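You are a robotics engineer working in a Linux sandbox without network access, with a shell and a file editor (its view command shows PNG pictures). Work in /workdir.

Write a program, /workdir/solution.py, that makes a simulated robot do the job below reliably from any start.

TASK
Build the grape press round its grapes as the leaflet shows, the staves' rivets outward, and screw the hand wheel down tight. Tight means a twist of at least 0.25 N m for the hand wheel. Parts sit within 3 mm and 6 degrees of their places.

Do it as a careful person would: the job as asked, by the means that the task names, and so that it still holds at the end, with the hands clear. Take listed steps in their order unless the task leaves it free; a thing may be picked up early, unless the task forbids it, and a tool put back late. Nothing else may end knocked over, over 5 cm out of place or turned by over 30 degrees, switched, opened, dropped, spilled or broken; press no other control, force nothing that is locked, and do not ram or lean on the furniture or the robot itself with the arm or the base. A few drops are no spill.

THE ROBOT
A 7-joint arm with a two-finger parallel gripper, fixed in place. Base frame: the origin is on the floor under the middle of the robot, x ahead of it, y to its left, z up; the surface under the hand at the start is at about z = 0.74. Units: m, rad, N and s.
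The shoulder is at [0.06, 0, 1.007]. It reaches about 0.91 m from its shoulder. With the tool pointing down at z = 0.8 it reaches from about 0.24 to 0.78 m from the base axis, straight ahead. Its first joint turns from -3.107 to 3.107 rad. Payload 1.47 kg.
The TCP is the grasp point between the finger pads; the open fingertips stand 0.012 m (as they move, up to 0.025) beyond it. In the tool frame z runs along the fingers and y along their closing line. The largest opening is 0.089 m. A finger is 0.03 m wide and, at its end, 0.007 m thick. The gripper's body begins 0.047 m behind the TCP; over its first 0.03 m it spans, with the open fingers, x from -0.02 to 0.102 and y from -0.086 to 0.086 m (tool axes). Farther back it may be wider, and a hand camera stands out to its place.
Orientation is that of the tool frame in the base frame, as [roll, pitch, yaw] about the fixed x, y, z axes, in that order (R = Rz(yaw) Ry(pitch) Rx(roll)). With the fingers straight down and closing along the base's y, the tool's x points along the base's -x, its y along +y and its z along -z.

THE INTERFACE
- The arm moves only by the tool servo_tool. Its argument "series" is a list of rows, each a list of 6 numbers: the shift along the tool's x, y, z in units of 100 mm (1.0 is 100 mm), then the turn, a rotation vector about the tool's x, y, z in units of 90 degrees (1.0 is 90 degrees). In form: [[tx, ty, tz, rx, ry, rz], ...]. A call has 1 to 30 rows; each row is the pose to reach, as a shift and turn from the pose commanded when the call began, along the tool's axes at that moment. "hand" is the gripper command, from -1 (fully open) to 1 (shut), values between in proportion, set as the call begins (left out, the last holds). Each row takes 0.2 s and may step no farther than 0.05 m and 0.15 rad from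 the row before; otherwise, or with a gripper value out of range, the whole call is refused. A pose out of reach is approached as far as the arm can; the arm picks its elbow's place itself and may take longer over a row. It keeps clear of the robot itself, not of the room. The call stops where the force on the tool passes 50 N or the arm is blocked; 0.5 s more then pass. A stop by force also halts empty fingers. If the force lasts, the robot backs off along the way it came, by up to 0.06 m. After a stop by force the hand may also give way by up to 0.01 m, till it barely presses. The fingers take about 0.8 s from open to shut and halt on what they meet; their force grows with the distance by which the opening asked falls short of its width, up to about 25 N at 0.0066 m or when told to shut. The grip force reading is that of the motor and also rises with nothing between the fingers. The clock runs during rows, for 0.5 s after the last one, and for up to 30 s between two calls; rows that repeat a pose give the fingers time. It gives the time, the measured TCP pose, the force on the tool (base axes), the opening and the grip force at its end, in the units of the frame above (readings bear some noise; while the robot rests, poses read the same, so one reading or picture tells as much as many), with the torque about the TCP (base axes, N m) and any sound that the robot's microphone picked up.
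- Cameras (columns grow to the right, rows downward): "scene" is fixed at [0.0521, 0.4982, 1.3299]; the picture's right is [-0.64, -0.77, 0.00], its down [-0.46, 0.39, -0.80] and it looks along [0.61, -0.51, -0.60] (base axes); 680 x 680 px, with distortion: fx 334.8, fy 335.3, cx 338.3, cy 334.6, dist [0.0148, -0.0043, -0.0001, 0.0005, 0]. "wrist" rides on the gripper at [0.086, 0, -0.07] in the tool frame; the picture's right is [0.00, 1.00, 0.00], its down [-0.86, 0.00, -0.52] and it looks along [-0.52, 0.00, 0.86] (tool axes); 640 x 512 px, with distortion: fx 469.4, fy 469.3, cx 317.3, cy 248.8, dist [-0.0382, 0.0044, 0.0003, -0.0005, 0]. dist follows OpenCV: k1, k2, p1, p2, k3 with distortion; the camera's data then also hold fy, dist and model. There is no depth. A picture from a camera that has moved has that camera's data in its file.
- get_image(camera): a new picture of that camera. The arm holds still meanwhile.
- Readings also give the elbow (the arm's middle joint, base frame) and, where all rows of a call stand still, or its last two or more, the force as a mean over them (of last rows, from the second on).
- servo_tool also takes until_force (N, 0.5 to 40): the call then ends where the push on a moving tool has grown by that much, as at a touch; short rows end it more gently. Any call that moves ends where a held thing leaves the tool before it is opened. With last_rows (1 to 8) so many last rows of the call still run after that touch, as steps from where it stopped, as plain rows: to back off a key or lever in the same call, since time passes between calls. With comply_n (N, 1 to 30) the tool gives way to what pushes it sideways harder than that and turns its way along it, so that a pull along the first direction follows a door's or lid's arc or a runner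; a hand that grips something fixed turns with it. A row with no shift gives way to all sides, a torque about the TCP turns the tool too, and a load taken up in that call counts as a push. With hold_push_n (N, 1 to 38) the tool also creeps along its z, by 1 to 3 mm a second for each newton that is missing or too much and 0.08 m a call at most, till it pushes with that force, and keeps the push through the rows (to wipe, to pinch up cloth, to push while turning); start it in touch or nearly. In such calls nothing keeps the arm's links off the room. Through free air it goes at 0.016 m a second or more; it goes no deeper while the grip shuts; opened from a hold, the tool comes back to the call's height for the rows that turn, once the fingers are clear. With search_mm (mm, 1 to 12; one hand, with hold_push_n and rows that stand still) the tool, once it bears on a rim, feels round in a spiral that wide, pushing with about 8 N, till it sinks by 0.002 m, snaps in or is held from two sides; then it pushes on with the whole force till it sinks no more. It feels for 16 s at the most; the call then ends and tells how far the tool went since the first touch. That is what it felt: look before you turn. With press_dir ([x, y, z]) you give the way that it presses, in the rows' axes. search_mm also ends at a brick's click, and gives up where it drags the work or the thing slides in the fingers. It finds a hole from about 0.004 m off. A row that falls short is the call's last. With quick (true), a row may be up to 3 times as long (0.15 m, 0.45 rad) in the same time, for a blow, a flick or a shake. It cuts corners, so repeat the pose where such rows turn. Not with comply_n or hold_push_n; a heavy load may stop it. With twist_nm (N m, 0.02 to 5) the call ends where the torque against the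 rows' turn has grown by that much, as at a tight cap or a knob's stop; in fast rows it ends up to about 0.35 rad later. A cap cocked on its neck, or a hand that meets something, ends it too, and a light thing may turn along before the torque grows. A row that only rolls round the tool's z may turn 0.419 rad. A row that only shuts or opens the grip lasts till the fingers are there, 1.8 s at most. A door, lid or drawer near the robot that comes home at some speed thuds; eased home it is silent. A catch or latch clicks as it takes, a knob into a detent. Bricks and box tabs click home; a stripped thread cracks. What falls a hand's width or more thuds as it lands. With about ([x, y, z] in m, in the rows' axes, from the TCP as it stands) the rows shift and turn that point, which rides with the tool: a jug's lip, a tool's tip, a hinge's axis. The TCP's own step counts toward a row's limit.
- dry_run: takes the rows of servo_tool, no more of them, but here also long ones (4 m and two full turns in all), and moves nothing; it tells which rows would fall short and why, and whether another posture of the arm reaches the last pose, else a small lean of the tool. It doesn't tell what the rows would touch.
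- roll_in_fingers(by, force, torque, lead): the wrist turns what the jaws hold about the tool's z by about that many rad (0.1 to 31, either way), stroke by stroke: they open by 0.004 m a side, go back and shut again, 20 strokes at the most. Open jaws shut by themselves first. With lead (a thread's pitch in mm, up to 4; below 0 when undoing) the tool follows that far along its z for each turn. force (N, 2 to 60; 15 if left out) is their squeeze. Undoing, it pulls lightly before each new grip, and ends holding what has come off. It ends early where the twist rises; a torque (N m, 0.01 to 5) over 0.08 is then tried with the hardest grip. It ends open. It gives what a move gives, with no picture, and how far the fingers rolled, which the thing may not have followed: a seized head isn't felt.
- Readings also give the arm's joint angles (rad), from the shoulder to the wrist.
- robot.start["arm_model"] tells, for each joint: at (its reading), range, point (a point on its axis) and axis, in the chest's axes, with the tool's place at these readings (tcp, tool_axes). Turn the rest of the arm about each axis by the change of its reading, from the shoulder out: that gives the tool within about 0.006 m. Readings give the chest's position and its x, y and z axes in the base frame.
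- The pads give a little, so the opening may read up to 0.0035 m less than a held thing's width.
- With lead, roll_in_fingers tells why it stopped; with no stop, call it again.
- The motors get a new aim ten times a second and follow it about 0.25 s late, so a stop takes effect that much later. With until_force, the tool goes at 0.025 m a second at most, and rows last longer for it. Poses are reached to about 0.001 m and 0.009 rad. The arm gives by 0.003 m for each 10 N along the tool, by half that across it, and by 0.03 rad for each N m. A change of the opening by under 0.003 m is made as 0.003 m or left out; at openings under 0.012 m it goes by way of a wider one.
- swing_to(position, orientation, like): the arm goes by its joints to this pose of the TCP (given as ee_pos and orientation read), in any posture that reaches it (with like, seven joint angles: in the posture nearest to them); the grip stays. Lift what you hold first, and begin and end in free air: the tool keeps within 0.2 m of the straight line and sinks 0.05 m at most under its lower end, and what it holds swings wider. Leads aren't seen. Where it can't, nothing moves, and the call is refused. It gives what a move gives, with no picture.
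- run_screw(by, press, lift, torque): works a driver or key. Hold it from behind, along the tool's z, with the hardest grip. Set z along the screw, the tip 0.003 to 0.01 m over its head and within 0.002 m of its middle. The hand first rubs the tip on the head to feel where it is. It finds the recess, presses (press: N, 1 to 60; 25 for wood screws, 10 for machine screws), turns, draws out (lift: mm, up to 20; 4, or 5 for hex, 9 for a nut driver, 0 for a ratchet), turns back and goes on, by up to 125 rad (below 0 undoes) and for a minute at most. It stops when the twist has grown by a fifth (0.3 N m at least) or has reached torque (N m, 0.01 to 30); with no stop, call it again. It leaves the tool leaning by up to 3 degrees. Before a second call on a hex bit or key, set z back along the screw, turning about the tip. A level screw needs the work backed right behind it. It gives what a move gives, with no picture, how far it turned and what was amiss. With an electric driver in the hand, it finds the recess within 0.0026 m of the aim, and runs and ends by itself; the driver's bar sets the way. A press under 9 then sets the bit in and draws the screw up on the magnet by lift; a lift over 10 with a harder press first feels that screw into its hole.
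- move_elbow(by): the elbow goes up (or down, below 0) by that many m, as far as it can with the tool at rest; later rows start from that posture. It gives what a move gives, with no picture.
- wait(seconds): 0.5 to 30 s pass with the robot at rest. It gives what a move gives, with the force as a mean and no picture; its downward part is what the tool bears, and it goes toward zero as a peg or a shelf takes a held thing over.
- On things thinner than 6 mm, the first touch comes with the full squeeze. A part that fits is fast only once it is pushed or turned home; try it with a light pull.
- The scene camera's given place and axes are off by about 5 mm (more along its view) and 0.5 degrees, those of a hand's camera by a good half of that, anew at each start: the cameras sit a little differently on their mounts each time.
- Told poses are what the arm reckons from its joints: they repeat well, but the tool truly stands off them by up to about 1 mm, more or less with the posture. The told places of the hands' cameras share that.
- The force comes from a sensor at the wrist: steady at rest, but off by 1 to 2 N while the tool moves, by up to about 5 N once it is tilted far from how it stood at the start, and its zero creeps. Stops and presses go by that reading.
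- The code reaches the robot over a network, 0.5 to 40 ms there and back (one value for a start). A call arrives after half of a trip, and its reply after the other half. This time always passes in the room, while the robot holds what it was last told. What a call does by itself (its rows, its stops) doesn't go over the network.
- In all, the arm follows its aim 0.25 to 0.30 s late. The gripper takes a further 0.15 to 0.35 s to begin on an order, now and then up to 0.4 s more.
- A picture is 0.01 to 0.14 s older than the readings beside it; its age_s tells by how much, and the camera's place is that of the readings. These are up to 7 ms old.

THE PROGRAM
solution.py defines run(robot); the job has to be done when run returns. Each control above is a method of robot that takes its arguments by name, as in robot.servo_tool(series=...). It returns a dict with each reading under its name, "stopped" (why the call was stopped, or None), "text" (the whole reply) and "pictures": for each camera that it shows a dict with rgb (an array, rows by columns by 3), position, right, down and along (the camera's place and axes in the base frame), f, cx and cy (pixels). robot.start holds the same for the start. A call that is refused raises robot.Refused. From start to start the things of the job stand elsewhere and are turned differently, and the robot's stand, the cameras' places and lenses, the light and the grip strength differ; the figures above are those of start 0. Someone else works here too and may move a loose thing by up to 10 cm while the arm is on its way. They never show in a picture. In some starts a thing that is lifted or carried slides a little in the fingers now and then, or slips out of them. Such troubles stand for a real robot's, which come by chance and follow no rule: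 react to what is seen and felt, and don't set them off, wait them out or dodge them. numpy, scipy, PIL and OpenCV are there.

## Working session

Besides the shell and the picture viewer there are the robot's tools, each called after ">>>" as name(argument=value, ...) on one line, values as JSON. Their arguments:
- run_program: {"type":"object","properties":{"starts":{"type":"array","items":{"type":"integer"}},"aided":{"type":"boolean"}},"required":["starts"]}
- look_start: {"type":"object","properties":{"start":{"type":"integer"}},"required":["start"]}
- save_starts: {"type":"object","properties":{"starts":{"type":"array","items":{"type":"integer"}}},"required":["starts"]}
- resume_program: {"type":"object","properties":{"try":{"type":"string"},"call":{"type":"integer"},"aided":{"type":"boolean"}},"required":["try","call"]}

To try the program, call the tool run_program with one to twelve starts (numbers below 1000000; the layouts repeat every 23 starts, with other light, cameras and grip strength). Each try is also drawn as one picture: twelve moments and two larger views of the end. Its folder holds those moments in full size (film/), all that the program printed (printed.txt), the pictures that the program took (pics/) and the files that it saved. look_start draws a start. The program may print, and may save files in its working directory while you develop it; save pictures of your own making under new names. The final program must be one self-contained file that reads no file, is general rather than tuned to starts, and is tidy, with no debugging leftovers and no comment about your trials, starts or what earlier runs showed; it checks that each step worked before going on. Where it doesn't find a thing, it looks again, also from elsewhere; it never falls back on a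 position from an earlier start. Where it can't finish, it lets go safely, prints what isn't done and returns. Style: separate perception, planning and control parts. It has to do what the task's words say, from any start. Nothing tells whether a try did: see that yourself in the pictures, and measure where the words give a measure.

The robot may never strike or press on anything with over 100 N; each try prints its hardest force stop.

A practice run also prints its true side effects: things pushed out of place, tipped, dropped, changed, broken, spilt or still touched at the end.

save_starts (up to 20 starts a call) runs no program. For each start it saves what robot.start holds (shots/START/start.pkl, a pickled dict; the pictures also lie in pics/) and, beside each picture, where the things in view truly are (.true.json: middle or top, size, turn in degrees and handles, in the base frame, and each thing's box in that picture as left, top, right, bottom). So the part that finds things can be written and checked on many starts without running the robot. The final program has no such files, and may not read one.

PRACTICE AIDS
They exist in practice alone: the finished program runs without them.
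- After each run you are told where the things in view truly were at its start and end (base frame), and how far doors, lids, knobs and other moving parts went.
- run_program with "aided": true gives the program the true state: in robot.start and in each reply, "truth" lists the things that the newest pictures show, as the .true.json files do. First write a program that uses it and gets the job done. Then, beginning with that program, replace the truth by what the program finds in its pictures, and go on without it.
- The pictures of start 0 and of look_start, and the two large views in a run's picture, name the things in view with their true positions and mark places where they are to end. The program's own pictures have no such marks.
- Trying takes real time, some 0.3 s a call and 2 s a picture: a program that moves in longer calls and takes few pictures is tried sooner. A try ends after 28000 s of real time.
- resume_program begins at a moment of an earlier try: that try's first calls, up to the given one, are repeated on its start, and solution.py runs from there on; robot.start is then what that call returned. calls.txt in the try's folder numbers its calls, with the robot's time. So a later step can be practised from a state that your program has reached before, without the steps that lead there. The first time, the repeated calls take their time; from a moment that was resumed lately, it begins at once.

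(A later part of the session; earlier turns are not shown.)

```bash
cd /workdir; cat src/a_*.py; cat src/b_*.py
```

```text
"""Builds the grape press: staves, hoop, half plates, blocks, washer and hand wheel."""
from contextlib import contextmanager
from dataclasses import dataclass, replace
from functools import cached_property, lru_cache
from itertools import chain, islice, product

import cv2
import numpy as np
from scipy import ndimage
from scipy.spatial import ConvexHull
from scipy.spatial.transform import Rotation

MM = 0.001
X, Y, UP = np.eye(3)


# ======================================================================================
# Geometry
# ======================================================================================

def turn(vector):
    return Rotation.from_rotvec(vector).as_matrix()


def turn_vector(matrix):
    return Rotation.from_matrix(matrix).as_rotvec()


def wrap(angle, period=2 * np.pi):
    return (angle + period / 2) % period - period / 2


def heading(angle):
    return np.array([np.cos(angle), np.sin(angle), 0.0])


def unit(vectors):
    return vectors / np.maximum(np.linalg.norm(vectors, axis=-1, keepdims=True), 1e-12)


class Pose:
    """A rigid transform: axes R (as columns) and origin p."""

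    def __init__(self, p=(0, 0, 0), R=None):
        self.p = np.array(p, float)
        self.R = np.eye(3) if R is None else np.array(R, float)

    @staticmethod
    def flat(x, y, z, yaw=0.0):
        return Pose((x, y, z), turn(UP * yaw))

    @staticmethod
    def twist(six):
        return Pose(six[:3], turn(six[3:]))

    def __mul__(self, other):
        return Pose(self.R @ other.p + self.p, self.R @ other.R)

    def __call__(self, points):
        return np.asarray(points, float) @ self.R.T + self.p

    def inverse(self):
        return Pose(-self.R.T @ self.p, self.R.T)

    def shifted(self, shift):
        return Pose(self.p + shift, self.R)

    def raised(self, height):
        return self.shifted(UP * height)

    @property
    def yaw(self):
        return float(np.arctan2(self.R[1, 0], self.R[0, 0]))

    @property
    def tilt(self):
        return float(np.arccos(min(1.0, abs(self.R[2, 2]))))


def nudged(pose, pivot, six):
    """The pose, shifted and turned about a pivot along the axes of the outer frame."""
    return Pose(pivot) * Pose.twist(six) * Pose(-pivot) * pose


def between(start, goal, share):
    return Pose(start.p + (goal.p - start.p) * share,
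                turn(turn_vector(goal.R @ start.R.T) * share) @ start.R)


def near(pose, other, distance, angle):
    return (np.linalg.norm(pose.p - other.p) < distance
            and np.linalg.norm(turn_vector(pose.R @ other.R.T)) < angle)


def circle(radius, count=36, centre=(0, 0), phase=0.0):
    angles = phase + np.arange(count) * 2 * np.pi / count
    return np.column_stack([np.cos(angles), np.sin(angles)]) * radius + centre


def rectangle(x0, x1, y0, y1):
    return np.array([[x0, y0], [x1, y0], [x1, y1], [x0, y1]], float)


def turned(outline, angle):
    return outline @ turn(UP * angle)[:2, :2].T


def level(outline, z):
    return np.column_stack([outline, np.full(len(outline), z)])


class Solid:
    """A convex body, given by its corners."""

    def __init__(self, corners, colour=None):
        hull = ConvexHull(corners)
        _, first = np.unique(hull.equations.round(5), axis=0, return_index=True)
        self.corners = np.asarray(corners, float)[hull.vertices]
        self.planes = hull.equations[first]
        self.colour = colour

    def distance(self, points):
        """Distance to the farthest face plane; negative inside."""
        return (self.planes[:, :3] @ np.atleast_2d(points).T + self.planes[:, 3:]).max(axis=0)

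    def hides(self, points, eye, margin):
        """Whether the sight lines from eye to points cross the body, grown by margin."""
        at_eye = self.planes[:, :3] @ eye + self.planes[:, 3] - margin
        slope = (points - eye) @ self.planes[:, :3].T
        crossing = -at_eye / np.where(np.abs(slope) < 1e-12, 1e-12, slope)
        enter = np.where(slope < 0, crossing, 0.0).max(axis=1)
        leave = np.where(slope >= 0, crossing, 1.0).min(axis=1)
        return enter < np.minimum(leave, 1.0)


class Shape:
    """A thing in its own frame: coloured convex bodies, and points along its edges.

    Its measures are given in millimetres and kept in metres. What is added takes the colour
    that is set at the time, and covers what was added before when seen from above."""

    def __init__(self, colour=None):
        self.colour = colour
        self.solids = []
        self.edges = np.zeros((0, 4, 3))      # point, direction, normals of the two faces
        self.edge_colours = np.zeros(0, object)

    def add_edge(self, a, b, normal_a, normal_b, spacing=3):
        a, b = np.array(a) * MM, np.array(b) * MM
        count = max(1, int(np.linalg.norm(b - a) / (spacing * MM)))
        rows = [[a + (b - a) * (k + 0.5) / count, unit(b - a), normal_a, normal_b]
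                for k in range(count)]
        self.edges = np.concatenate([self.edges, np.array(rows, float)])
        self.edge_colours = np.append(self.edge_colours, [self.colour] * count)

    def add_rim(self, outline, z, facing=1, spacing=3):
        """The edge of a level face; the outline runs anticlockwise round the material."""
        for a, b in zip(outline, np.roll(outline, -1, axis=0)):
            self.add_edge([*a, z], [*b, z], UP * facing, unit(np.cross([*(b - a), 0], UP)), spacing)

    def add_walls(self, outline, z0, z1):
        """The two rims of an upright wall and the edges between them."""
        self.add_rim(outline, z1)
        self.add_rim(outline, z0, facing=-1)
        steps = np.roll(outline, -1, axis=0) - outline
        normals = unit(np.column_stack([steps[:, 1], -steps[:, 0], np.zeros(len(steps))]))
        for k, corner in enumerate(outline):
            if np.cross(normals[k - 1], normals[k])[2] > 0:
                self.add_edge([*corner, z0], [*corner, z1], normals[k - 1], normals[k])

    def add_hull(self, *corners):
        self.solids.append(Solid(np.vstack(corners) * MM, self.colour))

    def add_body(self, outline, z0, z1):
        self.add_hull(level(outline, z0), level(outline, z1))

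    def add_prism(self, outline, z0, z1):
        self.add_body(outline, z0, z1)
        self.add_walls(outline, z0, z1)

    def add_shape(self, other, pose):
        edges = other.edges @ pose.R.T
        edges[:, 0] += pose.p
        self.edges = np.concatenate([self.edges, edges])
        self.edge_colours = np.append(self.edge_colours, other.edge_colours)
        self.solids += [Solid(pose(solid.corners), solid.colour) for solid in other.solids]

    @cached_property
    def corners(self):
        return np.vstack([solid.corners for solid in self.solids])

    @cached_property
    def middle(self):
        return (self.corners.min(axis=0) + self.corners.max(axis=0)) / 2

    @cached_property
    def half_size(self):
        return np.ptp(self.corners, axis=0) / 2

    @cached_property
    def radius(self):
        return float(np.linalg.norm(self.corners - self.middle, axis=1).max())

    def solids_in(self, colours):
        return [solid for solid in self.solids if not (colours and solid.colour) or solid.colour in colours]

    @lru_cache(maxsize=None)
    def surface(self, spacing, colours=None):
        """Points all over the faces of the bodies, or of those that may have these colours."""
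        points, solids = [np.zeros((0, 3))], self.solids_in(colours)
        for solid in solids:
            for a, b, c in solid.corners[ConvexHull(solid.corners).simplices]:
                count = int(np.linalg.norm([b - a, c - b, a - c], axis=1).max() / spacing) + 1
                u, v = np.array(np.triu_indices(count + 1))[..., None] / count
                points.append(a + u * (b - a) + (1 - v) * (c - a))
        points = np.vstack(points)
        _, first = np.unique(np.round(points / spacing), axis=0, return_index=True)
        return np.vstack([solid.corners for solid in solids] + [points[first]])

    @cached_property
    def core(self):
        """Points spread through the inside."""
        points = self.middle + self.half_size * np.random.default_rng(0).uniform(-1, 1, (20000, 3))
        return points[self.distance(points) < -1.2 * MM][:240]

    def hides(self, points, eye, margin):
        return np.any([solid.hides(points, eye, margin) for solid in self.solids], axis=0)

    def distance(self, points):
        return np.min([solid.distance(points) for solid in self.solids], axis=0)


# ======================================================================================
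# The parts, their places in the leaflet, and the gripper
# ======================================================================================

TABLE = 0.74
FULL_OPENING = 88.7 * MM
TRAY_RADIUS = 108 * MM
SOCKETS = [Pose((*heading(k * np.pi / 6)[:2] * 69 * MM, 36 * MM), turn(UP * k * np.pi / 6))
           for k in range(12)]
RACK_SLOTS = tuple(Pose((x * MM, y * MM, 12 * MM)) for y in (-29, 29) for x in (-50, 0, 50))


def press_shape():
    """The base with its grapes; the spout points along -x."""
    shape = Shape("red")
    for angle in (0, 2 * np.pi / 3, -2 * np.pi / 3):
        shape.add_body(turned(rectangle(85, 118, -12, 12), angle), 0, 5)
    shape.add_body(rectangle(-135, -100, -5, 5), 20, 35)
    shape.add_hull(level(circle(95), 20), level(circle(108), 40), level(circle(108), 50.6))
    shape.add_rim(circle(108.1, 120), 50.6)
    shape.colour = "ivory"
    ring = circle(81 / np.cos(np.pi / 12), 12, phase=np.pi / 12)
    shape.add_body(ring, 40, 58.8)
    shape.add_rim(ring, 58.8)
    shape.colour = "purple"
    shape.add_body(circle(55, 18), 58.8, 105.5)
    shape.colour = "steel"
    shape.add_body(circle(6, 12), 105.5, 198)
    return shape


def stave_shape():
    """The rivet is on the +x side, under the shoulder."""
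    shape = Shape("oak")
    body, neck = rectangle(-7, 7, -13, 13), rectangle(-7, 2.5, -11.5, 11.5)
    top = rectangle(-7, -1.5, -11, 11)
    shape.add_body(body, 0, 80)
    shape.add_hull(level(neck, 78), level(neck, 101), level(top, 110))
    shape.add_rim(body, 0, facing=-1, spacing=1.5)
    shape.add_rim(top, 110, spacing=3)
    for side in (-1, 1):
        flank = np.array([0, side, 0])
        for x, y, z0, z1 in ((-7, 13, 0, 80), (7, 13, 0, 80), (-7, 11.5, 81, 110), (2.5, 11.5, 81, 101)):
            shape.add_edge((x, y * side, z0), (x, y * side, z1), X * np.sign(x), flank, spacing=5)
        shape.add_edge((2.5, 11.5 * side, 101), (-1.5, 11 * side, 110), (0.91, -2 * side, 0.41), flank, spacing=0.4)
    return shape


def rack_shape(slots=()):
    """A rack with staves in the given slots."""
    shape = Shape("dark wood")
    shape.add_prism(rectangle(-71, 71, -51, 51), 0, 12)
    for slot in RACK_SLOTS:
        shape.add_body(rectangle(-12.5, 12.5, -18.5, 18.5) + slot.p[:2] / MM, 12, 27)
    for slot in slots:
        shape.add_shape(STAVE.shape, slot)
    return shape


def on_board(outline, depth):
    """Points of the leaflet's board, which leans back along +x."""
    across, up = outline.T
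    return np.column_stack([up * 0.5 + depth * 0.866, -across, up * 0.866 - depth * 0.5])


def leaflet_shape():
    shape, board = Shape(), rectangle(-210, 210, 0, 300)
    shape.add_body(rectangle(0, 190, -210, 210), 0, 4)
    shape.add_hull(on_board(board, 0), on_board(board, 4), on_board(board[2:], 4) * (1, 1, 0))
    return shape


def prints_shape():
    """The two lower rows of the leaflet's pictures."""
    shape = Shape("print")
    patches = [circle(28, 12, (x, 50)) for x in (-100, 100)]
    patches += [rectangle(x - 33, x + 33, 100, 127) for x in (-150, -50, 50, 150)]
    for patch in patches:
        shape.add_hull(on_board(patch, 0), on_board(patch, 1))
    return shape


def hoop_shape():
    """The lugs lie along x."""
    shape = Shape("red")
    outer, inner = circle(77.7, 24), circle(73.7, 24)
    for k in range(24):
        shape.add_body(np.vstack([outer[[k - 1, k]], inner[[k - 1, k]]]), 0, 16)
    for z, facing in ((16, 1), (0, -1)):
        shape.add_rim(circle(77.5, 96), z, facing)
        shape.add_rim(circle(73.5, 96)[::-1], z, facing)
    for angle in (0, np.pi):
        shape.add_prism(turned(rectangle(76, 96, -7, 7), angle), 0, 16)
    return shape


def plate_shape():
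    """The straight edge lies along y, the knob on +x."""
    shape = Shape("pale wood")
    angles = np.linspace(-1.55, 1.55, 31)
    bow = np.column_stack([np.cos(angles), np.sin(angles)]) * 59.5
    notch = np.array([[1.2, 8.4], [8.6, 8.4], [8.6, -8.4], [1.2, -8.4]])
    shape.add_body(np.vstack([bow[16:], notch[:2]])[2:], 0, 16)
    shape.add_body(np.vstack([bow[:15], notch[2:]])[np.r_[:13, 15, 16]], 0, 16)
    shape.add_body(np.vstack([bow[2:-2], notch[1:3]]), 0, 16)
    shape.add_walls(np.vstack([bow, notch]), 0, 16)
    shape.add_body(circle(8, 12, (32, 0)), 16, 37)
    return shape


def plain_shape(colour, outline, height, hole=0):
    shape = Shape(colour)
    shape.add_prism(outline, 0, height)
    if hole:
        shape.add_rim(circle(hole, 16)[::-1], height)
        shape.add_rim(circle(hole, 16)[::-1], 0, facing=-1)
    return shape


def wheel_shape():
    """Six lobes round a hub."""
    shape = Shape("red")
    radii = 25.45 + 2 * np.cos(np.arange(48) * np.pi / 4)[:, None]
    side, top = circle(1, 48) * radii, circle(1, 48) * (radii - 1.75)
    bars = [np.r_[k - 2:k + 3, k + 22:k + 27] for k in (0, 8, 16)]
    for corners in bars + [np.arange(4, 48, 8)]:
        shape.add_hull(level(side[corners], 8.3), level(side[corners], 20.5), level(top[corners], 23))
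    shape.add_body(circle(14, 12), 0, 24)
    shape.add_rim(side, 8.3, facing=-1)
    shape.add_rim(side, 20.5)
    shape.add_rim(top, 23)
    shape.add_rim(circle(6.3, 24)[::-1], 24)
    return shape


class Pinch:
    """Where the pads can take a part (millimetres): their lowest point and their closing line.

    The fingers come from the side of the part's axis `up`: to build the part in, to set it
    aside, to shove it home or to drag it over the table."""

    def __init__(self, point, closing, width, up=UP, cost=0.0, skews=(0,),
                 uses=("build", "aside", "shove")):
        self.pose = Pose(np.array(point) * MM, np.column_stack([np.cross(closing, up), closing, up]))
        self.width, self.cost, self.skews, self.uses = width * MM, cost, skews, uses


def round_pinches(point, width, count=12, **details):
    return [Pinch(point, heading(k * np.pi / count), width, **details) for k in range(count)]


class Kind:
    """A sort of thing. It is the same after each of `folds` turns about its z axis, and after
    each of `rolls` turns about its x axis. It may also be laid down with one of `ups` upward."""

    def __init__(self, name, shape, folds, pinches=(), rolls=1, ups=(), colours=None):
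        self.name, self.shape, self.folds, self.pinches = name, shape, folds, pinches
        self.rolls, self.ups, self.colours = rolls, ups, colours or [shape.colour]

    def rolled(self, pose, turning):
        """The pose after a turn about the thing's own middle and axes."""
        return pose * nudged(Pose(), self.shape.middle, np.r_[0, 0, 0, turning])

    def right_side_up(self, pose):
        """The same pose with the thing's z axis upward, or else toward the robot."""
        return max((self.rolled(pose, X * k * 2 * np.pi / self.rolls) for k in range(self.rolls)),
                   key=lambda same: same.R[:, 2] @ (UP - 0.2 * pose.p * (1, 1, 0)))

    def settled(self, pose):
        """The nearest pose in which it rests flat on the table."""
        up = max((*pose.R.T, *-pose.R.T), key=lambda axis: axis[2])
        pose = nudged(pose, pose(self.shape.middle), np.r_[0, 0, 0, np.cross(up, UP)])
        return pose.raised(TABLE - pose(self.shape.corners)[:, 2].min())

    def resting(self, up):
        """The pose in which it rests over the origin with that axis upward."""
        axes = turn(np.cross(up, UP) * np.pi / 2)
        height = ((self.shape.middle - self.shape.corners) @ up).max()
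        return Pose(UP * height - axes @ self.shape.middle, axes)


SKEWS = (0, 0.35, -0.35, 0.7, -0.7)       # a block turns to the pads as they close

PRESS = Kind("press", press_shape(), 1, colours=["red", "purple"])
LEAFLET = Kind("leaflet", leaflet_shape(), 1)
PRINTS = Kind("leaflet's pictures", prints_shape(), 1)
RACK = Kind("rack", rack_shape(), 2,
            [Pinch(slot.p / MM + UP * 4, X, 25, uses=["drag"]) for slot in RACK_SLOTS])
STAVE = Kind("stave", stave_shape(), 1,
             [Pinch((-2.25, 0, 85), X, 9.5), Pinch((-2.25, 0, 91), X, 9.5, cost=0.6)]
             + [Pinch((0, 0, z), closing, width, up, cost=1.0, uses=["aside"])
                for closing, width in ((X, 14), (Y, 26))
                for z, up in ((62, UP), (35, UP), (48, -UP), (22, -UP))]
             + [Pinch(UP * z - up * depth, closing, width, up, cost=abs(z - 62) / 40, uses=["aside"])
                for z in (62, 48, 76, 30, 14)
                for closing, width, depth, ups in ((Y, 26, 4.5, (X, -X)), (X, 14, 5, (Y, -Y)))
                for up in ups]
             + [Pinch(UP * 95 - up * depth, Y, 23, up, cost=1.5, uses=["aside"])
                for up, depth in ((X, 5.5), (-X, 4.5))]
             + [Pinch(UP * z - up * 5.5, Y, width, up, uses=["drag"])
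                for z, width in ((8, 26), (-7, 26), (102, 23), (115, 22)) for up in (X, -X)]
             + [Pinch(UP * z - X * x - up * 5, X, width, up, uses=["drag"])
                for z, x, width in ((8, 0, 14), (-7, 0, 14), (106, 2.25, 9.5)) for up in (Y, -Y)],
             ups=(X, -X, Y, -Y))
HOOP = Kind("hoop", hoop_shape(), 2,
            [Pinch(heading(angle) * 74.7 + UP * 2.5, heading(angle), 5.5)
             for angle in np.radians([*range(30, 151, 15), *range(210, 331, 15)])]
            + [Pinch((x, 0, 3), Y, 14, uses=["shove"]) for x in (-94, 94)], rolls=2)
PLATE = Kind("half plate", plate_shape(), 1,
             round_pinches((32, 0, 19), 16) + round_pinches((32, 0, 24), 16, cost=0.5)
             + [Pinch(heading(angle) * 42 + UP * 8, UP, 16, heading(angle), cost=1.0, uses=["aside"])
                for angle in (0, 0.6, -0.6, 1.1, -1.1)]
             + [Pinch((18, y, 8), UP, 16, -X, cost=1.0, uses=["aside"]) for y in (-30, 30)],
             ups=(X, -X))
BLOCK = Kind("dark block", plain_shape("dark wood", rectangle(-44, 44, -12, 12), 24), 2,
             [Pinch((0, 0, 4), Y, 24, skews=SKEWS)]
             + [Pinch((x, 0, 12.3), Y, 24, cost=0.5) for x in (-28.3, 28.3)], rolls=4)
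BRIDGE = Kind("cross block", plain_shape("pale wood", rectangle(-42, 42, -18, 18), 22, 7.5), 2,
              [Pinch((0, 0, 4), Y, 36, skews=SKEWS)]
              + [Pinch((x, 0, 4), Y, 36, cost=1.0) for x in (-20, 20)]
              + [Pinch((0, 0, 4), X, 84, cost=3.0, uses=["aside"])], rolls=2)
WASHER = Kind("washer", plain_shape("brass", circle(17.2, 32), 15, 6.8), 24,
              round_pinches((0, 0, 3), 34), rolls=2)
WHEEL = Kind("hand wheel", wheel_shape(), 6,
             round_pinches((0, 0, 3), 52, count=36)
             + round_pinches((0, 0, 21), 54, count=3, up=-UP, uses=["aside"]),
             ups=tuple(heading((k + 0.5) * np.pi / 3) for k in range(6)))


@lru_cache(maxsize=None)
def stocked_rack(slots):
    return Kind("rack", rack_shape(slots), 1, colours=["dark wood", "oak"])


@dataclass
class Step:
    """A step of the leaflet: parts of one kind and their places in the press's frame."""
    kind: Kind
    places: list
    entry: float = 0.0        # height over its place at which the part meets what guides it
    drop: float = 0.0         # how far it may sink by itself once it is let go
    lean: float = 1.0         # how far the tool may lean as it sets the part
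    tipped: bool = False      # whether its far end is set down first
    lead_in: float = 0.0      # how far along its x it keeps aside as it enters
    slack: float = 2.2 * MM   # how far off its place it may be seen
    slide: float = 20 * MM    # how far it may have slid in the fingers
    spins: bool = False       # whether any turn about its axis will do
    pace: float = 4.5 * MM    # how far it is lowered in a row


def on_axis(z, yaw=0.0, x=0):
    return Pose.flat(x * MM, 0, z * MM, yaw)


STEPS = [
    Step(STAVE, SOCKETS, entry=23 * MM, drop=12 * MM, lean=0.4, slack=5 * MM),
    Step(HOOP, [on_axis(116, np.pi / 2)], entry=30 * MM, drop=33 * MM, lean=0.25, slack=3.2 * MM,
         slide=5 * MM),
    Step(PLATE, [on_axis(105.5, side * np.pi / 2) for side in (1, -1)], entry=41 * MM,
         lead_in=-2 * MM, slack=2.8 * MM),
    Step(BLOCK, [on_axis(121.5, np.pi / 2, x) for x in (25, -25)], drop=15 * MM, lean=0.25,
         tipped=True),
    Step(BRIDGE, [on_axis(145.5)], entry=52.5 * MM, lean=0.55, slack=3.2 * MM),
    Step(WASHER, [on_axis(167.5)], entry=30.5 * MM, lean=0.55, slack=3.2 * MM, spins=True),
    Step(WHEEL, [on_axis(182.5)], entry=15.5 * MM, lean=0.01, slack=3.2 * MM, spins=True,
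         pace=1.2 * MM),
]


class Thing:
    """One thing in the room. A stave in its rack knows the rack and its slot there."""

    def __init__(self, kind, pose, rack=None, slot=None):
        self.kind, self.pose, self.rack, self.slot = kind, pose, rack, slot
        self.place = None         # its place in the press, once it is there
        self.failed_holds = []
        self.made_way = False     # whether it has been moved out of another part's way

    @property
    def shape(self):
        return self.kind.shape

    @property
    def middle(self):
        return self.pose(self.shape.middle)


def fingertip(opening):
    """How far the fingertips stand beyond the TCP; the fingers swing on links."""
    return np.sqrt((55 * MM) ** 2 - (opening / 2 - 9 * MM) ** 2) - 30 * MM


@lru_cache(maxsize=None)
def finger_shape(opening_mm):
    """Both fingers in the tool frame."""
    shape, half, tip = Shape(), opening_mm / 2, fingertip(opening_mm * MM) / MM
    for side in (-1, 1):
        def section(thickness, z):
            return level(rectangle(-15, 15, side * half, side * (half + thickness)), z)
        shape.add_hull(section(7, tip), section(7, tip - 20))
        shape.add_hull(section(7, tip - 12), section(14, tip - 22), section(20, tip - 38),
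                       section(20, tip - 61))
    return shape


@lru_cache(maxsize=None)
def gripper_points(opening_mm):
    """Points all over the fingers, their links, the body and the camera, in the tool frame."""
    body, half, tip = Shape(), opening_mm / 2, fingertip(opening_mm * MM) / MM
    for side in (-1, 1):
        body.add_hull(level(rectangle(-15, 15, side * half, side * (half + 20)), tip - 38),
                      level(rectangle(-15, 15, side * half, side * (half + 42)), tip - 61),
                      level(rectangle(-15, 15, side * 10, side * max(half + 30, 48)), -77))
    body.add_body(rectangle(-20, 20, -45, 45), -77, -47)
    body.add_body(rectangle(20, 102, -25, 25), -100, -47)
    body.add_body(rectangle(-42, 42, -55, 55), -150, -77)
    return np.vstack([finger_shape(opening_mm).surface(3 * MM), body.surface(8 * MM)])


@lru_cache(maxsize=500)
def bounds(shape, pose):
    """The lower and upper corners of an upright box round the shape."""
    corners = pose(shape.corners)
    return corners.min(axis=0), corners.max(axis=0)
```

```bash
cd /workdir; cat src/c_*.py
```

```text
# ======================================================================================
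# Perception: pictures
# ======================================================================================

# Each colour as ranges of hue (degrees), saturation and log brightness against the bare table.
COLOURS = {
    "purple": ((14, 60), (0.15, 9), (-9, 9)),
    "red": ((-18, 12), (0.25, 9), (-9, 9)),
    "dark wood": ((-45, -20), (0.13, 0.47), (-9, 0.1)),
    "oak": ((-62, -41), (0.22, 9), (-9, 9)),
    "pale wood": ((-66, -42), (0.18, 0.62), (-9, 9)),
    "brass": ((-100, -66), (0.2, 9), (-9, 9)),
    "ivory": ((-999, 999), (-1, 0.2), (-0.7, 9)),
    "print": ((-999, 999), (0.16, 9), (-9, 9)),
}
LOOKS_LIKE = {"oak": "pale wood", "pale wood": "oak"}


def within(values, limits, softness):
    """1 well inside the limits, 0 well outside, a ramp between."""
    return np.clip(np.minimum(values - limits[0], limits[1] - values) / softness + 0.5, 0, 1)


def table_colour(pictures):
    """The colour of the bare table, which fills most of the pictures."""
    pixels = np.vstack([cv2.resize(picture["rgb"], (80, 64), interpolation=cv2.INTER_AREA)[:38]
                        for picture in pictures]).reshape(-1, 3).astype(float)
    colour = np.median(pixels, axis=0)
    for _ in range(3):
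        casts = np.ptp(np.log((pixels + 5) / (colour + 5)), axis=1)
        colour = np.median(pixels[casts <= np.median(casts)], axis=0)
    return colour


def fill_hull(image, pixels, value):
    hull = cv2.convexHull(np.round(np.clip(pixels, -2000, 2000) * 8).astype(np.int32))
    cv2.fillConvexPoly(image, hull, value, shift=3)


class View:
    """A picture of the wrist camera, free of distortion and colour cast."""

    def __init__(self, picture, white, mount, tool, opening):
        self.lens = np.array([[picture["f"], 0, picture["cx"]],
                              [0, picture["fy"], picture["cy"]], [0, 0, 1.0]])
        axes = np.column_stack([picture["right"], picture["down"], picture["along"]])
        self.told = Pose(picture["position"], turn(turn_vector(axes)))
        self.camera = self.told * mount
        self.tool = tool
        self.fingers = finger_shape(round(opening / MM))
        self.size = np.array(picture["rgb"].shape[1::-1])
        maps = cv2.initUndistortRectifyMap(self.lens, np.array(picture["dist"], float), None,
                                           self.lens, tuple(self.size.tolist()), cv2.CV_32FC1)
        rgb = (picture["rgb"] / white).astype(np.float32)
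        self.rgb = cv2.remap(rgb, *maps, cv2.INTER_CUBIC, borderMode=cv2.BORDER_REPLICATE)
        self.burnt = self.rgb[..., 0] * white[0] > 246      # where the red is cut off
        self.shares = {}

    @cached_property
    def tones(self):
        """Hue, saturation and log brightness of each pixel."""
        red, green, blue = cv2.split(np.log(cv2.GaussianBlur(self.rgb, (0, 0), 1).clip(0) + 0.03))
        return (np.degrees(np.arctan2(blue - green, red - green)),
                np.hypot(blue - green, red - green), green)

    @cached_property
    def contrast(self):
        """Brightness and two colour differences, for finding edges."""
        mixing = np.array([[0.3, 0.6, 0.1], [1.5, -1.5, 0], [0, -1.5, 1.5]], np.float32)
        return cv2.GaussianBlur(self.rgb @ mixing.T, (0, 0), 0.6)

    def share(self, colour):
        """How well each pixel matches the colour, from 0 to 1."""
        if colour not in self.shares:
            hue, saturation, brightness = self.tones
            if colour in ("pale wood", "oak"):
                hue = np.where(self.burnt, np.maximum(hue, -54), hue)
            ramps = map(within, (hue, saturation, brightness), COLOURS[colour], (8, 0.08, 0.3))
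            self.shares[colour] = np.prod(list(ramps), axis=0).astype(np.float32)
        return self.shares[colour]

    def project(self, points, camera=None):
        seen = (camera or self.camera).inverse()(points) @ self.lens.T
        return seen[:, :2] / np.maximum(seen[:, 2:], 5 * MM)

    def frames(self, points, border=4):
        pixels = self.project(points)
        return np.all((pixels > border) & (pixels < self.size - border), axis=1)

    def shows(self, points, things):
        """Which points lie in the picture, with neither a finger nor a thing before them."""
        shown = self.frames(points)
        for shape, pose, margin in [(self.fingers, self.tool, 0.3 * MM)] + [
                (thing.shape, thing.pose, -0.4 * MM) for thing in things]:
            local = pose.inverse()
            shown[shown] = ~shape.hides(local(points[shown]), local(self.camera.p), margin)
        return shown

    def sample(self, image, points):
        return cv2.remap(image, np.float32(self.project(points)[None]), None, cv2.INTER_LINEAR)[0]

    def uncovered(self, things, colours=None):
        """1 where the picture shows neither the fingers nor a part of the things in those colours."""
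        mask = np.ones(self.size[::-1], np.uint8)
        for shape, pose in [(self.fingers, self.tool)] + [(t.shape, t.pose) for t in things]:
            for solid in shape.solids_in(colours):
                fill_hull(mask, self.project(pose(solid.corners)), 0)
        return cv2.erode(mask, np.ones((5, 5), np.uint8)).astype(np.float32)

    def depths(self, things, colours=None):
        """How far away the things, or their parts in those colours, are at each pixel."""
        depths = np.full(self.size[::-1] // 2, 9.0, np.float32)
        for thing in things:
            points = thing.pose(thing.shape.surface(3 * MM, colours))
            points = points[self.frames(points, 0)]
            columns, rows = (self.project(points) / 2).astype(int).T
            np.minimum.at(depths, (rows, columns), np.linalg.norm(points - self.camera.p, axis=1))
        depths = cv2.morphologyEx(depths, cv2.MORPH_OPEN, np.ones((5, 5), np.uint8))
        return cv2.resize(depths, tuple(self.size.tolist()), interpolation=cv2.INTER_NEAREST)

    def unexplained(self, colour, things):
        """How well each pixel matches the colour, where none of the things shows that colour."""
        colours = (colour, LOOKS_LIKE.get(colour))
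        screened = np.uint8(self.depths(things, colours) > self.depths(things) + 12 * MM)
        screened = cv2.erode(screened, np.ones((9, 9), np.uint8)) * self.uncovered([])
        return self.share(colour) * np.maximum(self.uncovered(things, colours), screened)

    def from_above(self, image, corner, cell, size):
        """The image laid on the level plane through corner; columns run along x, rows along y."""
        plane = np.column_stack([(cell, 0, 0), (0, cell, 0), corner - self.camera.p])
        return cv2.warpPerspective(image, self.lens @ self.camera.R.T @ plane, tuple(size),
                                   flags=cv2.INTER_LINEAR | cv2.WARP_INVERSE_MAP)


# ======================================================================================
# Perception: finding a thing by its coloured silhouette
# ======================================================================================

class Finder:
    """Looks for things in some views, leaving out what the known things cover."""

    CORNER, CELL, SIZE = np.array([0.15, -0.85, TABLE]), 5 * MM, (170, 340)     # a grid over the table

    def __init__(self, views, known):
        self.views = views
        self.masks = [view.uncovered(known) for view in views]

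    def near(self, kind, guess, reach, swings):
        """The best score and pose within reach of a guess, turned by one of the swings."""
        shape, middle = kind.shape, guess(kind.shape.middle)
        cell = max(1.5 * MM, shape.radius / 45, reach / 25)
        steps = int(reach / cell)
        poses = [nudged(guess, middle, (0, 0, 0, 0, 0, swing)) for swing in swings]
        agreement, sight = np.stack([self.votes(view, mask, kind, poses, middle, cell, steps)
                                     for view, mask in zip(self.views, self.masks)], axis=1)
        scores = agreement.sum(axis=0) / (sight.sum(axis=0) + 0.05)
        scores *= np.clip(sight.max(axis=0) / 0.7, 0, 1)
        best, row, column = np.unravel_index(scores.argmax(), scores.shape)
        shift = np.array([column - steps, row - steps, 0]) * cell
        return float(scores.max()), poses[best].shifted(shift)

    @staticmethod
    def votes(view, mask, kind, poses, middle, cell, steps):
        """For each pose and shift: the colours' agreement, and the share that is in sight."""
        eye, solids = view.camera.p, kind.shape.solids
        rays = np.array([pose(kind.shape.corners) for pose in poses]) - eye
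        votes = np.zeros((2, len(poses), 2 * steps + 1, 2 * steps + 1), np.float32)
        if rays[..., 2].max() > -0.03 or not view.frames(middle[None], -60)[0]:
            return votes
        shadows = (eye + rays * ((middle[2] - eye[2]) / rays[..., 2:]))[..., :2]
        low = shadows.min(axis=(0, 1)) - 4 * cell
        size = ((shadows.max(axis=(0, 1)) - low) / cell).astype(int) + 5
        patch = (np.r_[low - steps * cell, middle[2]], cell, (size + 2 * steps).tolist())
        sight = view.from_above(mask, *patch)
        signs = {colour: view.from_above(view.share(colour), *patch) * 2 * sight - sight
                 for colour in kind.colours}
        cuts = np.cumsum([len(solid.corners) for solid in solids])
        for k, shadow in enumerate((shadows - low) / cell):
            labels = np.zeros(size[::-1], np.uint8)
            for solid, corners in zip(solids, np.split(shadow, cuts)):
                fill_hull(labels, corners, (kind.colours + [solid.colour]).index(solid.colour) + 1)
            for label, colour in enumerate(kind.colours, 1):
                inside = (labels == label).astype(np.float32)
                around = cv2.dilate(inside, np.ones((7, 7), np.uint8)) - inside
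                inside, around = inside / (inside.sum() + 1), around / (around.sum() + 1)
                votes[0, k] += cv2.matchTemplate(signs[colour], inside - around, cv2.TM_CCORR)
                votes[1, k] += cv2.matchTemplate(sight, inside + around, cv2.TM_CCORR)
        return votes / (2 * len(kind.colours))

    def colour_map(self, colour, height):
        """Which cells of the level grid at that height show the colour in most views."""
        patch = (self.CORNER + UP * height, self.CELL, self.SIZE)
        shown, sight = np.sum([[view.from_above(view.share(colour) * mask, *patch),
                                view.from_above(mask, *patch)]
                               for view, mask in zip(self.views, self.masks)], axis=0)
        return shown > 0.6 * sight + 0.1

    def coloured_spots(self, kind, tile):
        """The middles of those tiles of the table that show something of the kind's colour."""
        cells, stride = self.colour_map(kind.colours[-1], kind.shape.middle[2]), round(tile / self.CELL)
        area = cv2.boxFilter(np.float32(cells), -1, (stride, stride), normalize=False) * self.CELL ** 2
        area = cv2.dilate(area, np.ones((round(kind.shape.radius / self.CELL),) * 2, np.uint8))
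        return [self.CORNER + np.array([column, row, 0]) * stride * self.CELL
                for row, column in np.argwhere(area[::stride, ::stride] > (14 * MM) ** 2)]

    def anywhere(self, kind, yaws=None, tile=0.12):
        """Scores and poses, best first, of such things as stand somewhere on the table."""
        if yaws is None:
            yaws = np.arange(0, 2 * np.pi / kind.folds - 0.01, np.pi / 12)
        rough = [self.near(kind, Pose((*(spot - kind.shape.middle)[:2], TABLE)), tile * 0.6, yaws)
                 for spot in self.coloured_spots(kind, tile)]
        return distinct(kind, [self.near(kind, pose, 20 * MM, np.linspace(-0.2, 0.2, 9))
                               for _, pose in distinct(kind, rough)[:4]])


class TableTop:
    """The table reaches as far as its bare colour is seen round the things that stand on it."""

    def __init__(self, views, things):
        top = np.uint8(ndimage.binary_opening(Finder(views, []).colour_map("ivory", 0.0), iterations=3))
        fill_hull(top, self.cells(np.vstack([thing.pose(thing.shape.corners) for thing in things])), 1)
        patches, _ = ndimage.label(ndimage.binary_closing(top, iterations=4))
        top = ndimage.binary_fill_holes(patches == np.argmax(np.bincount(patches[patches > 0])))
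        self.distances = ndimage.distance_transform_edt(top) * Finder.CELL

    @staticmethod
    def cells(points):
        return (np.atleast_2d(points) - Finder.CORNER)[:, :2] / Finder.CELL

    def inland(self, points):
        """How far the points are from the table's edges; 0 beyond them."""
        return ndimage.map_coordinates(self.distances, self.cells(points).T[::-1], order=1)


def distinct(kind, finds):
    """The finds, best first, without the poorer ones at the same place."""
    kept = []
    for score, pose in sorted(finds, key=lambda find: -find[0]):
        if all(np.linalg.norm(pose(kind.shape.middle) - other(kind.shape.middle))
               > kind.shape.radius / 2 for _, other in kept):
            kept.append((score, pose))
    return kept


# ======================================================================================
# Perception: fitting a thing's edges
# ======================================================================================

@dataclass
class Matches:
    """Where a picture shows some of a shape's edge points."""
    pixels: np.ndarray
    normals: np.ndarray
    weights: np.ndarray
    due: np.ndarray           # which of the edges ought to show


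def match_edges(view, camera, shape, pose, index, reach):
    """Looks across each edge, up to reach pixels either way, for a step that fits it."""
    points, along, face_a, face_b = (shape.edges[index] @ pose.R.T).transpose(1, 0, 2)
    points = points + pose.p
    sight = unit(camera.p - points)
    facing_a, facing_b = np.sum(face_a * sight, axis=1), np.sum(face_b * sight, axis=1)
    crease = np.minimum(facing_a, facing_b) > 0
    a_first = np.where(crease, face_a[:, 2] > face_b[:, 2], facing_a > facing_b)[:, None]
    outward = np.where(a_first, 1, -1) * (face_b - face_a)
    pixels = view.project(points, camera)
    tangents = unit(view.project(points + along * 1e-4, camera) - pixels)
    normals = tangents[:, ::-1] * (1, -1)
    beyond = np.where(a_first, face_a, face_b)
    outward = outward - beyond * np.sum(outward * beyond, axis=1, keepdims=True)
    normals *= np.sign(np.sum(normals * (view.project(points + outward * 1e-4, camera) - pixels),
                              axis=1, keepdims=True))
    offsets = np.arange(-reach - 2.5, reach + 2.6, 0.5)
    lines = pixels[:, None] + offsets[:, None] * normals[:, None]

    def profile(image):
        return np.mean([cv2.remap(image, np.float32(lines + side * tangents[:, None]), None,
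                                  cv2.INTER_LINEAR) for side in (-1.5, 0, 1.5)], axis=0)

    share = np.zeros(lines.shape[:2])
    for colour in set(shape.edge_colours[index]):
< truncated lines 285-297 >
...2), axis=1)
    bend = np.minimum(before[best] - 2 * at[best] + after[best], -1e-6)
    found = offsets[best[1]] + np.clip((before[best] - after[best]) / bend / 4, -0.5, 0.5)
    seen = np.maximum(facing_a, facing_b) > 0.05
    weights = np.clip(merit[best] / 0.3 - 0.15, 0, 1) * seen
    return Matches(pixels + normals * found[:, None], normals, weights, seen & (~crease | sharp[:, 0]))


def fit_edges(views, kind, others, model, spreads, reaches):
    """Fits the parameters of model(x) -> (thing's pose, correction of the camera).

    They start at 0 with the given spreads. Returns them and the share of edges that fit."""
    shape, x = kind.shape, np.zeros(len(spreads))
    first = Thing(kind, model(x)[0])
    indices = [np.flatnonzero(view.shows(first.pose(shape.edges[:, 0]), others + [first]))
               for view in views]
    shown = [(view, index) for view, index in zip(views, indices) if len(index)]
    if not shown:
        return x, 0.0

    def misses(x):
        pose, correction = model(x)
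        return np.concatenate([
            np.sum((view.project(pose(shape.edges[index, 0]), view.camera * correction)
                    - match.pixels) * match.normals, axis=1)
            for (view, index), match in zip(shown, matches)])

    for reach in reaches:
        pose, correction = model(x)
        matches = [match_edges(view, view.camera * correction, shape, pose, index, reach)
                   for view, index in shown]
        weights = np.concatenate([match.weights for match in matches])
        miss = misses(x)
        slopes = np.column_stack([(misses(x + step) - miss) / 0.01
                                  for step in np.diag(spreads) * 0.01])
        start, scaled = x / spreads, x / spreads
        for _ in range(6):
            rest = miss + slopes @ (scaled - start)
            trust = 0.25 * weights / (1 + (rest / max(0.7, reach / 4)) ** 2)
            scaled = scaled - np.linalg.solve(slopes.T * trust @ slopes + np.eye(len(x)),
                                              slopes.T @ (trust * rest) + scaled)
        x = scaled * spreads
    right = (weights > 0) & (np.abs(misses(x)) < 1.2)
    return x, float(right.sum() / (sum(match.due.sum() for match in matches) + 5))


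def refine(views, thing, others, spread=(5 * MM, 5 * MM, 0, 0, 0, 0.1), reaches=(8, 5, 3, 2)):
    """The thing's pose by its edges, and how well they fit."""
    def model(x):
        return nudged(thing.pose, thing.middle, x), Pose()

    x, fit = fit_edges(views, thing.kind, others, model, np.array(spread) + 1e-9, reaches)
    return model(x)[0], fit


def seat_pose(views, thing, others):
    """The pose of a part that lies flat, at or a little beside where it ought to, and the fit."""
    def fitted(x, y, yaw):
        start = Thing(thing.kind, nudged(thing.pose, thing.middle, (x, y, 0, 0, 0, yaw)))
        return refine(views, start, others, (3 * MM, 3 * MM, 0, 0, 0, 0.05), (14, 10, 6, 4, 2, 2))

    pose, fit = fitted(0, 0, 0)
    if fit > 0.65:
        return pose, fit
    shifts = (0, -8 * MM, 8 * MM)
    rival = max((fitted(*start) for start in product(shifts, shifts, (0, -0.3, 0.3))),
                key=lambda find: find[1])
    return rival if rival[1] > fit + 0.12 else (pose, fit)


class Silhouette:
    """Weighs poses of a thing near a spot: by the area (m2) of its outline that shows a colour
    which no known thing explains, less the area that shows another colour."""

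    def __init__(self, views, known, kind, spot):
        self.views, self.shape, self.votes = views, kind.shape, []
        for view in views:
            colour, distance = kind.colours[0], np.linalg.norm(spot - view.camera.p)
            lit = within(view.tones[2], (-1.15, 9), 0.4)
            votes = view.unexplained(colour, known) - (1 - view.share(colour)) * lit
            votes *= view.uncovered([]) * (view.depths(known) > distance)
            self.votes.append(votes * (distance / view.lens[0, 0]) ** 2 / len(views))

    def score(self, pose):
        total = 0.0
        for view, votes in zip(self.views, self.votes):
            mask = np.zeros(votes.shape, np.uint8)
            for solid in self.shape.solids:
                fill_hull(mask, view.project(pose(solid.corners)), 1)
            total += cv2.mean(votes, mask)[0] * cv2.countNonZero(mask)
        return total

    def best(self, finds, favours):
        """Of some poses and their edges' fits, the best by both measures and by its favour."""
        scores = np.array([self.score(pose) for pose, _ in finds])
        area, ample = max(scores.max(), (10 * MM) ** 2), (22 * MM) ** 2
        merits = (np.array([fit for _, fit in finds]) + 2 * scores / area) * min(area / ample, 1)
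        return finds[np.argmax(merits + favours)]


def hold_seen(view, grip, others):
    """The tool in the frame of the thing that it holds.

    The thing may have slid down between the pads or swung about their closing line, and a
    stave may face the other way."""
    kind, expected = grip.thing.kind, grip.hold.inverse()
    pads, down = UP * (fingertip(grip.width) - 10 * MM), -UP @ view.tool.R
    outline = Silhouette([view], others, kind, view.tool(pads))

    def slid(slide, swing):
        return nudged(expected, pads, np.r_[down * slide, 0, swing, 0])

    def best_swing(slide):
        return max(np.arange(-grip.play, grip.play, 0.025), key=lambda swing: outline.score(
            view.tool * slid(slide, swing)) - abs(swing) * (5 * MM) ** 2)

    def fitted(start, slack=1):
        spreads = np.array([0.6 * MM, 0.4 * MM, 0.5 * MM * slack, 0.01, 0.012 * slack, 0.012])
        x, fit = fit_edges([view], kind, [], lambda x: (view.tool * nudged(start, pads, x), Pose()),
                           spreads, (10, 6, 4, 3, 2))
        return view.tool * nudged(start, pads, x), fit

    finds = [fitted(expected)] + [fitted(slid(slide, swing), 3) for slide in np.arange(-6, 20, 2) * MM
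                                  for swing in (0, best_swing(slide))]
    if kind is STAVE:
        finds.append(fitted(nudged(expected, pads, np.r_[0, 0, 0, expected.R[:, 2] * np.pi])))
    return outline.best(finds, 0.15 * (np.arange(len(finds)) == 0))[0].inverse() * view.tool


def colour_seen(views, thing, others):
    """How much of the thing shows its colour, in the view that shows least of it."""
    points, shares = thing.pose(thing.shape.core), [1.0]
    for view in views:
        shown = points[view.shows(points, others)]
        if len(shown) > len(points) / 10:
            shares.append(view.sample(view.share(thing.kind.colours[0]), shown).mean())
    return float(min(shares))


def calibrate(views, press, others):
    """The press's pose and the camera's true seat, from views all round the press."""
    def model(x):
        return press.pose * Pose.flat(x[0], x[1], 0, x[2]), Pose.twist(x[3:])

    spreads = np.array([10 * MM, 10 * MM, 0.1] + [3 * MM] * 3 + [0.01] * 3)
    x, fit = fit_edges(views, press.kind, others, model, spreads, (14, 10, 7, 5, 3, 2, 2))
    return *model(x), fit


# ======================================================================================
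# Perception: small marks that tell which way round a thing stands
# ======================================================================================

def spout_and_feet_seen(views, pose):
    """How red it is where a press at this pose has its spout and its feet."""
    foot = level(rectangle(104, 114, -8, 8), 5)
    marks = [foot @ turn(UP * k * 2 * np.pi / 3) for k in range(3)]
    marks.append(np.array([(-120, 0, 30), (-124, 0, 30), (-128, 0, 30)]))
    cover, total = [Thing(PRESS, pose.raised(-6 * MM))], 0.0
    for mark in marks:
        points = pose(mark * MM)
        reds = np.concatenate([view.sample(view.share("red"), points)[view.shows(points, cover)]
                               for view in views])
        total += reds.sum() / (len(reds) + 1)
    return total


def rivets_seen(views, staves, others):
    """Over 0 where the staves' rivets show as grey spots, under 0 where they ought to but don't."""
    total = weight = 0.0
    for view in views:
        for stave in staves:
            points = stave.pose(np.array([(7, 0, 69), (7, -8, 69), (7, 8, 69)]) * MM)
            facing = unit(view.camera.p - points[0]) @ stave.pose.R[:, 0]
            if facing > 0.2 and view.shows(points, others + staves).all():
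                rivet, *wood = view.sample(view.tones[1], points)
                total += facing * (min(wood) - rivet - 0.04)
                weight += facing
    return total / (weight + 0.2)


# ======================================================================================
# Perception: finding a thing that lies anyhow
# ======================================================================================

class Carving:
    """A box of cells over the table; a cell counts where all views show a colour that no known
    thing explains, and counts against where a view sees through it."""

    HEIGHT = 0.21

    def __init__(self, views, known, table, kind, centre, reach, cell):
        self.views, self.known, self.kind, self.cell = views, known, kind, cell
        self.low = np.array([centre[0] - reach, centre[1] - reach, TABLE - cell / 2])
        size = (np.array([2 * reach, 2 * reach, self.HEIGHT]) / cell).astype(int)
        self.points = self.low + np.indices(size).reshape(3, -1).T * cell
        votes, sight = np.sum([self.votes(view, kind.colours[0]) for view in views], axis=0)
        seen = (sight > 0) & (table.inland(self.points) > 0)
        self.field = np.where(seen, votes / (sight + 1.5), -0.3).reshape(size)
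        if kind is HOOP:                      # its wall is hardly thicker than a cell
            self.field = ndimage.grey_dilation(self.field, size=3)
        self.field[:, :, 0] = -2

    def votes(self, view, colour):
        votes = view.unexplained(colour, self.known) - 2 * (1 - view.share(colour))
        depths = view.depths(self.known) * view.uncovered([])
        pixels = view.project(self.points).round().astype(int).clip(0, view.size - 1).T[::-1]
        shown = view.frames(self.points) & (np.linalg.norm(self.points - view.camera.p, axis=1)
                                            < depths[tuple(pixels)] + 2 * MM)
        return np.array([votes[tuple(pixels)] * shown, shown])

    def bright_spots(self):
        """The spots with most of the colour, the brightest first."""
        blurred = ndimage.gaussian_filter(self.field.clip(0), 10 * MM / self.cell).ravel()
        for _ in range(3):
            spot = self.points[blurred.argmax()]
            if blurred.max() > 0.01:
                yield spot
            blurred[np.linalg.norm(self.points - spot, axis=1) < 90 * MM] = 0

    def scores(self, middles, axes):
        core = self.kind.shape.core[:120] - self.kind.shape.middle
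        cells = (middles[:, None] + core @ axes.transpose(0, 2, 1) - self.low) / self.cell
        values = ndimage.map_coordinates(self.field, cells.reshape(-1, 3).T, order=1, cval=-2)
        return values.reshape(len(middles), -1).mean(axis=1) - (middles[:, 2] - TABLE) / 2

    def rough_poses(self, count=20000, kept=40, trials=30):
        """Poses that fill the counting cells, best first, by random search."""
        shape, random = self.kind.shape, np.random.default_rng(0)
        chances = self.field.clip(0).ravel() ** 2 + 1e-12
        seeds = random.choice(self.points, count, p=chances / chances.sum())
        faces = Rotation.create_group("O")[random.integers(24, size=count)]
        axes = (turn(random.normal(size=(count, 3)) * random.choice([0.05, 0.5], (count, 1)))
                @ turn(np.outer(random.uniform(0, 2 * np.pi, count), UP)) @ faces.as_matrix())
        middles = seeds - np.einsum("nij,nj->ni", axes, random.choice(shape.core - shape.middle, count))
        best = np.argsort(-self.scores(middles, axes))[:kept]
        middles, axes = middles[best], axes[best]
        for stride in np.geomspace(12 * MM, 1 * MM, 30):
            steps = random.normal(size=(kept, trials, 6)) * stride * (random.random((kept, trials, 6)) < 0.5)
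            steps[:, 0] = 0
            middles = (middles[:, None] + steps[..., :3]).reshape(-1, 3)
            axes = turn(steps[..., 3:].reshape(-1, 3) * 1.5 / shape.radius) @ axes.repeat(trials, axis=0)
            scores = self.scores(middles, axes).reshape(kept, trials)
            best = np.arange(kept) * trials + scores.argmax(axis=1)
            middles, axes = middles[best], axes[best]
        return [Pose(middles[k] - axes[k] @ shape.middle, axes[k])
                for k in np.argsort(-scores.max(axis=1))]

    def starting_poses(self):
        """The rough poses every way round; the best of them also as they would lie flat."""
        kind, starts = self.kind, []
        poses = self.rough_poses()
        quarter = np.eye(3)[kind.shape.half_size.argmax()] * np.pi / 2
        flat = [kind.settled(kind.rolled(poses[0], quarter * k)) for k in (0, 1)]
        for pose, turning in product(flat + poses, (0 * X, np.pi * X, np.pi * Y, np.pi * UP)):
            start = kind.right_side_up(kind.rolled(pose, turning))
            if not any(near(start, other, 6 * MM, 0.25) for other in starts):
                starts.append(start)
        return starts[:36]

    def could_rest(self, pose):
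        """Whether a thing at that pose is over the table, and touches it or a known thing."""
        points = pose(self.kind.shape.surface(4 * MM))
        gaps = [thing.shape.distance(thing.pose.inverse()(points)).min() for thing in self.known
                if np.linalg.norm(thing.middle - points[0]) < thing.shape.radius + 0.2]
        height = points[:, 2].min() - TABLE
        return height > -5 * MM and min(height, *gaps, 1) < 6 * MM

    def best_pose(self):
        """The pose that fits the pictures best, or None if even that fits poorly."""
        kind, views, known = self.kind, self.views, self.known

        def fitted(start):
            spread = (4 * MM, 4 * MM, 4 * MM, 0.15, 0.15, 0.15)
            return refine(views, Thing(kind, start), known, spread, (12, 8, 5, 3, 2, 2))

        finds = [find for find in map(fitted, self.starting_poses()) if self.could_rest(find[0])]
        if not finds:
            return None
        spot = max(finds, key=lambda find: find[1])[0](kind.shape.middle)
        outline = Silhouette(views, known, kind, spot)
        pose, fit = outline.best(finds, [0.25 * (pose.R[2, 2] > -0.8) for pose, _ in finds])
        if fit < 0.25 or outline.score(pose) < (10 * MM) ** 2:
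            return None
        if kind is STAVE:
            other, _ = fitted(kind.rolled(pose, np.pi * UP))
            rivets = [rivets_seen(views, [Thing(kind, way)], known) for way in (pose, other)]
            pose = other if rivets[1] > rivets[0] + 0.02 else pose
        if near(kind.settled(pose), pose, 4 * MM, 0.06):
            pose, _ = refine(views, Thing(kind, kind.settled(pose)), known, reaches=(3, 2, 2))
        return pose
```

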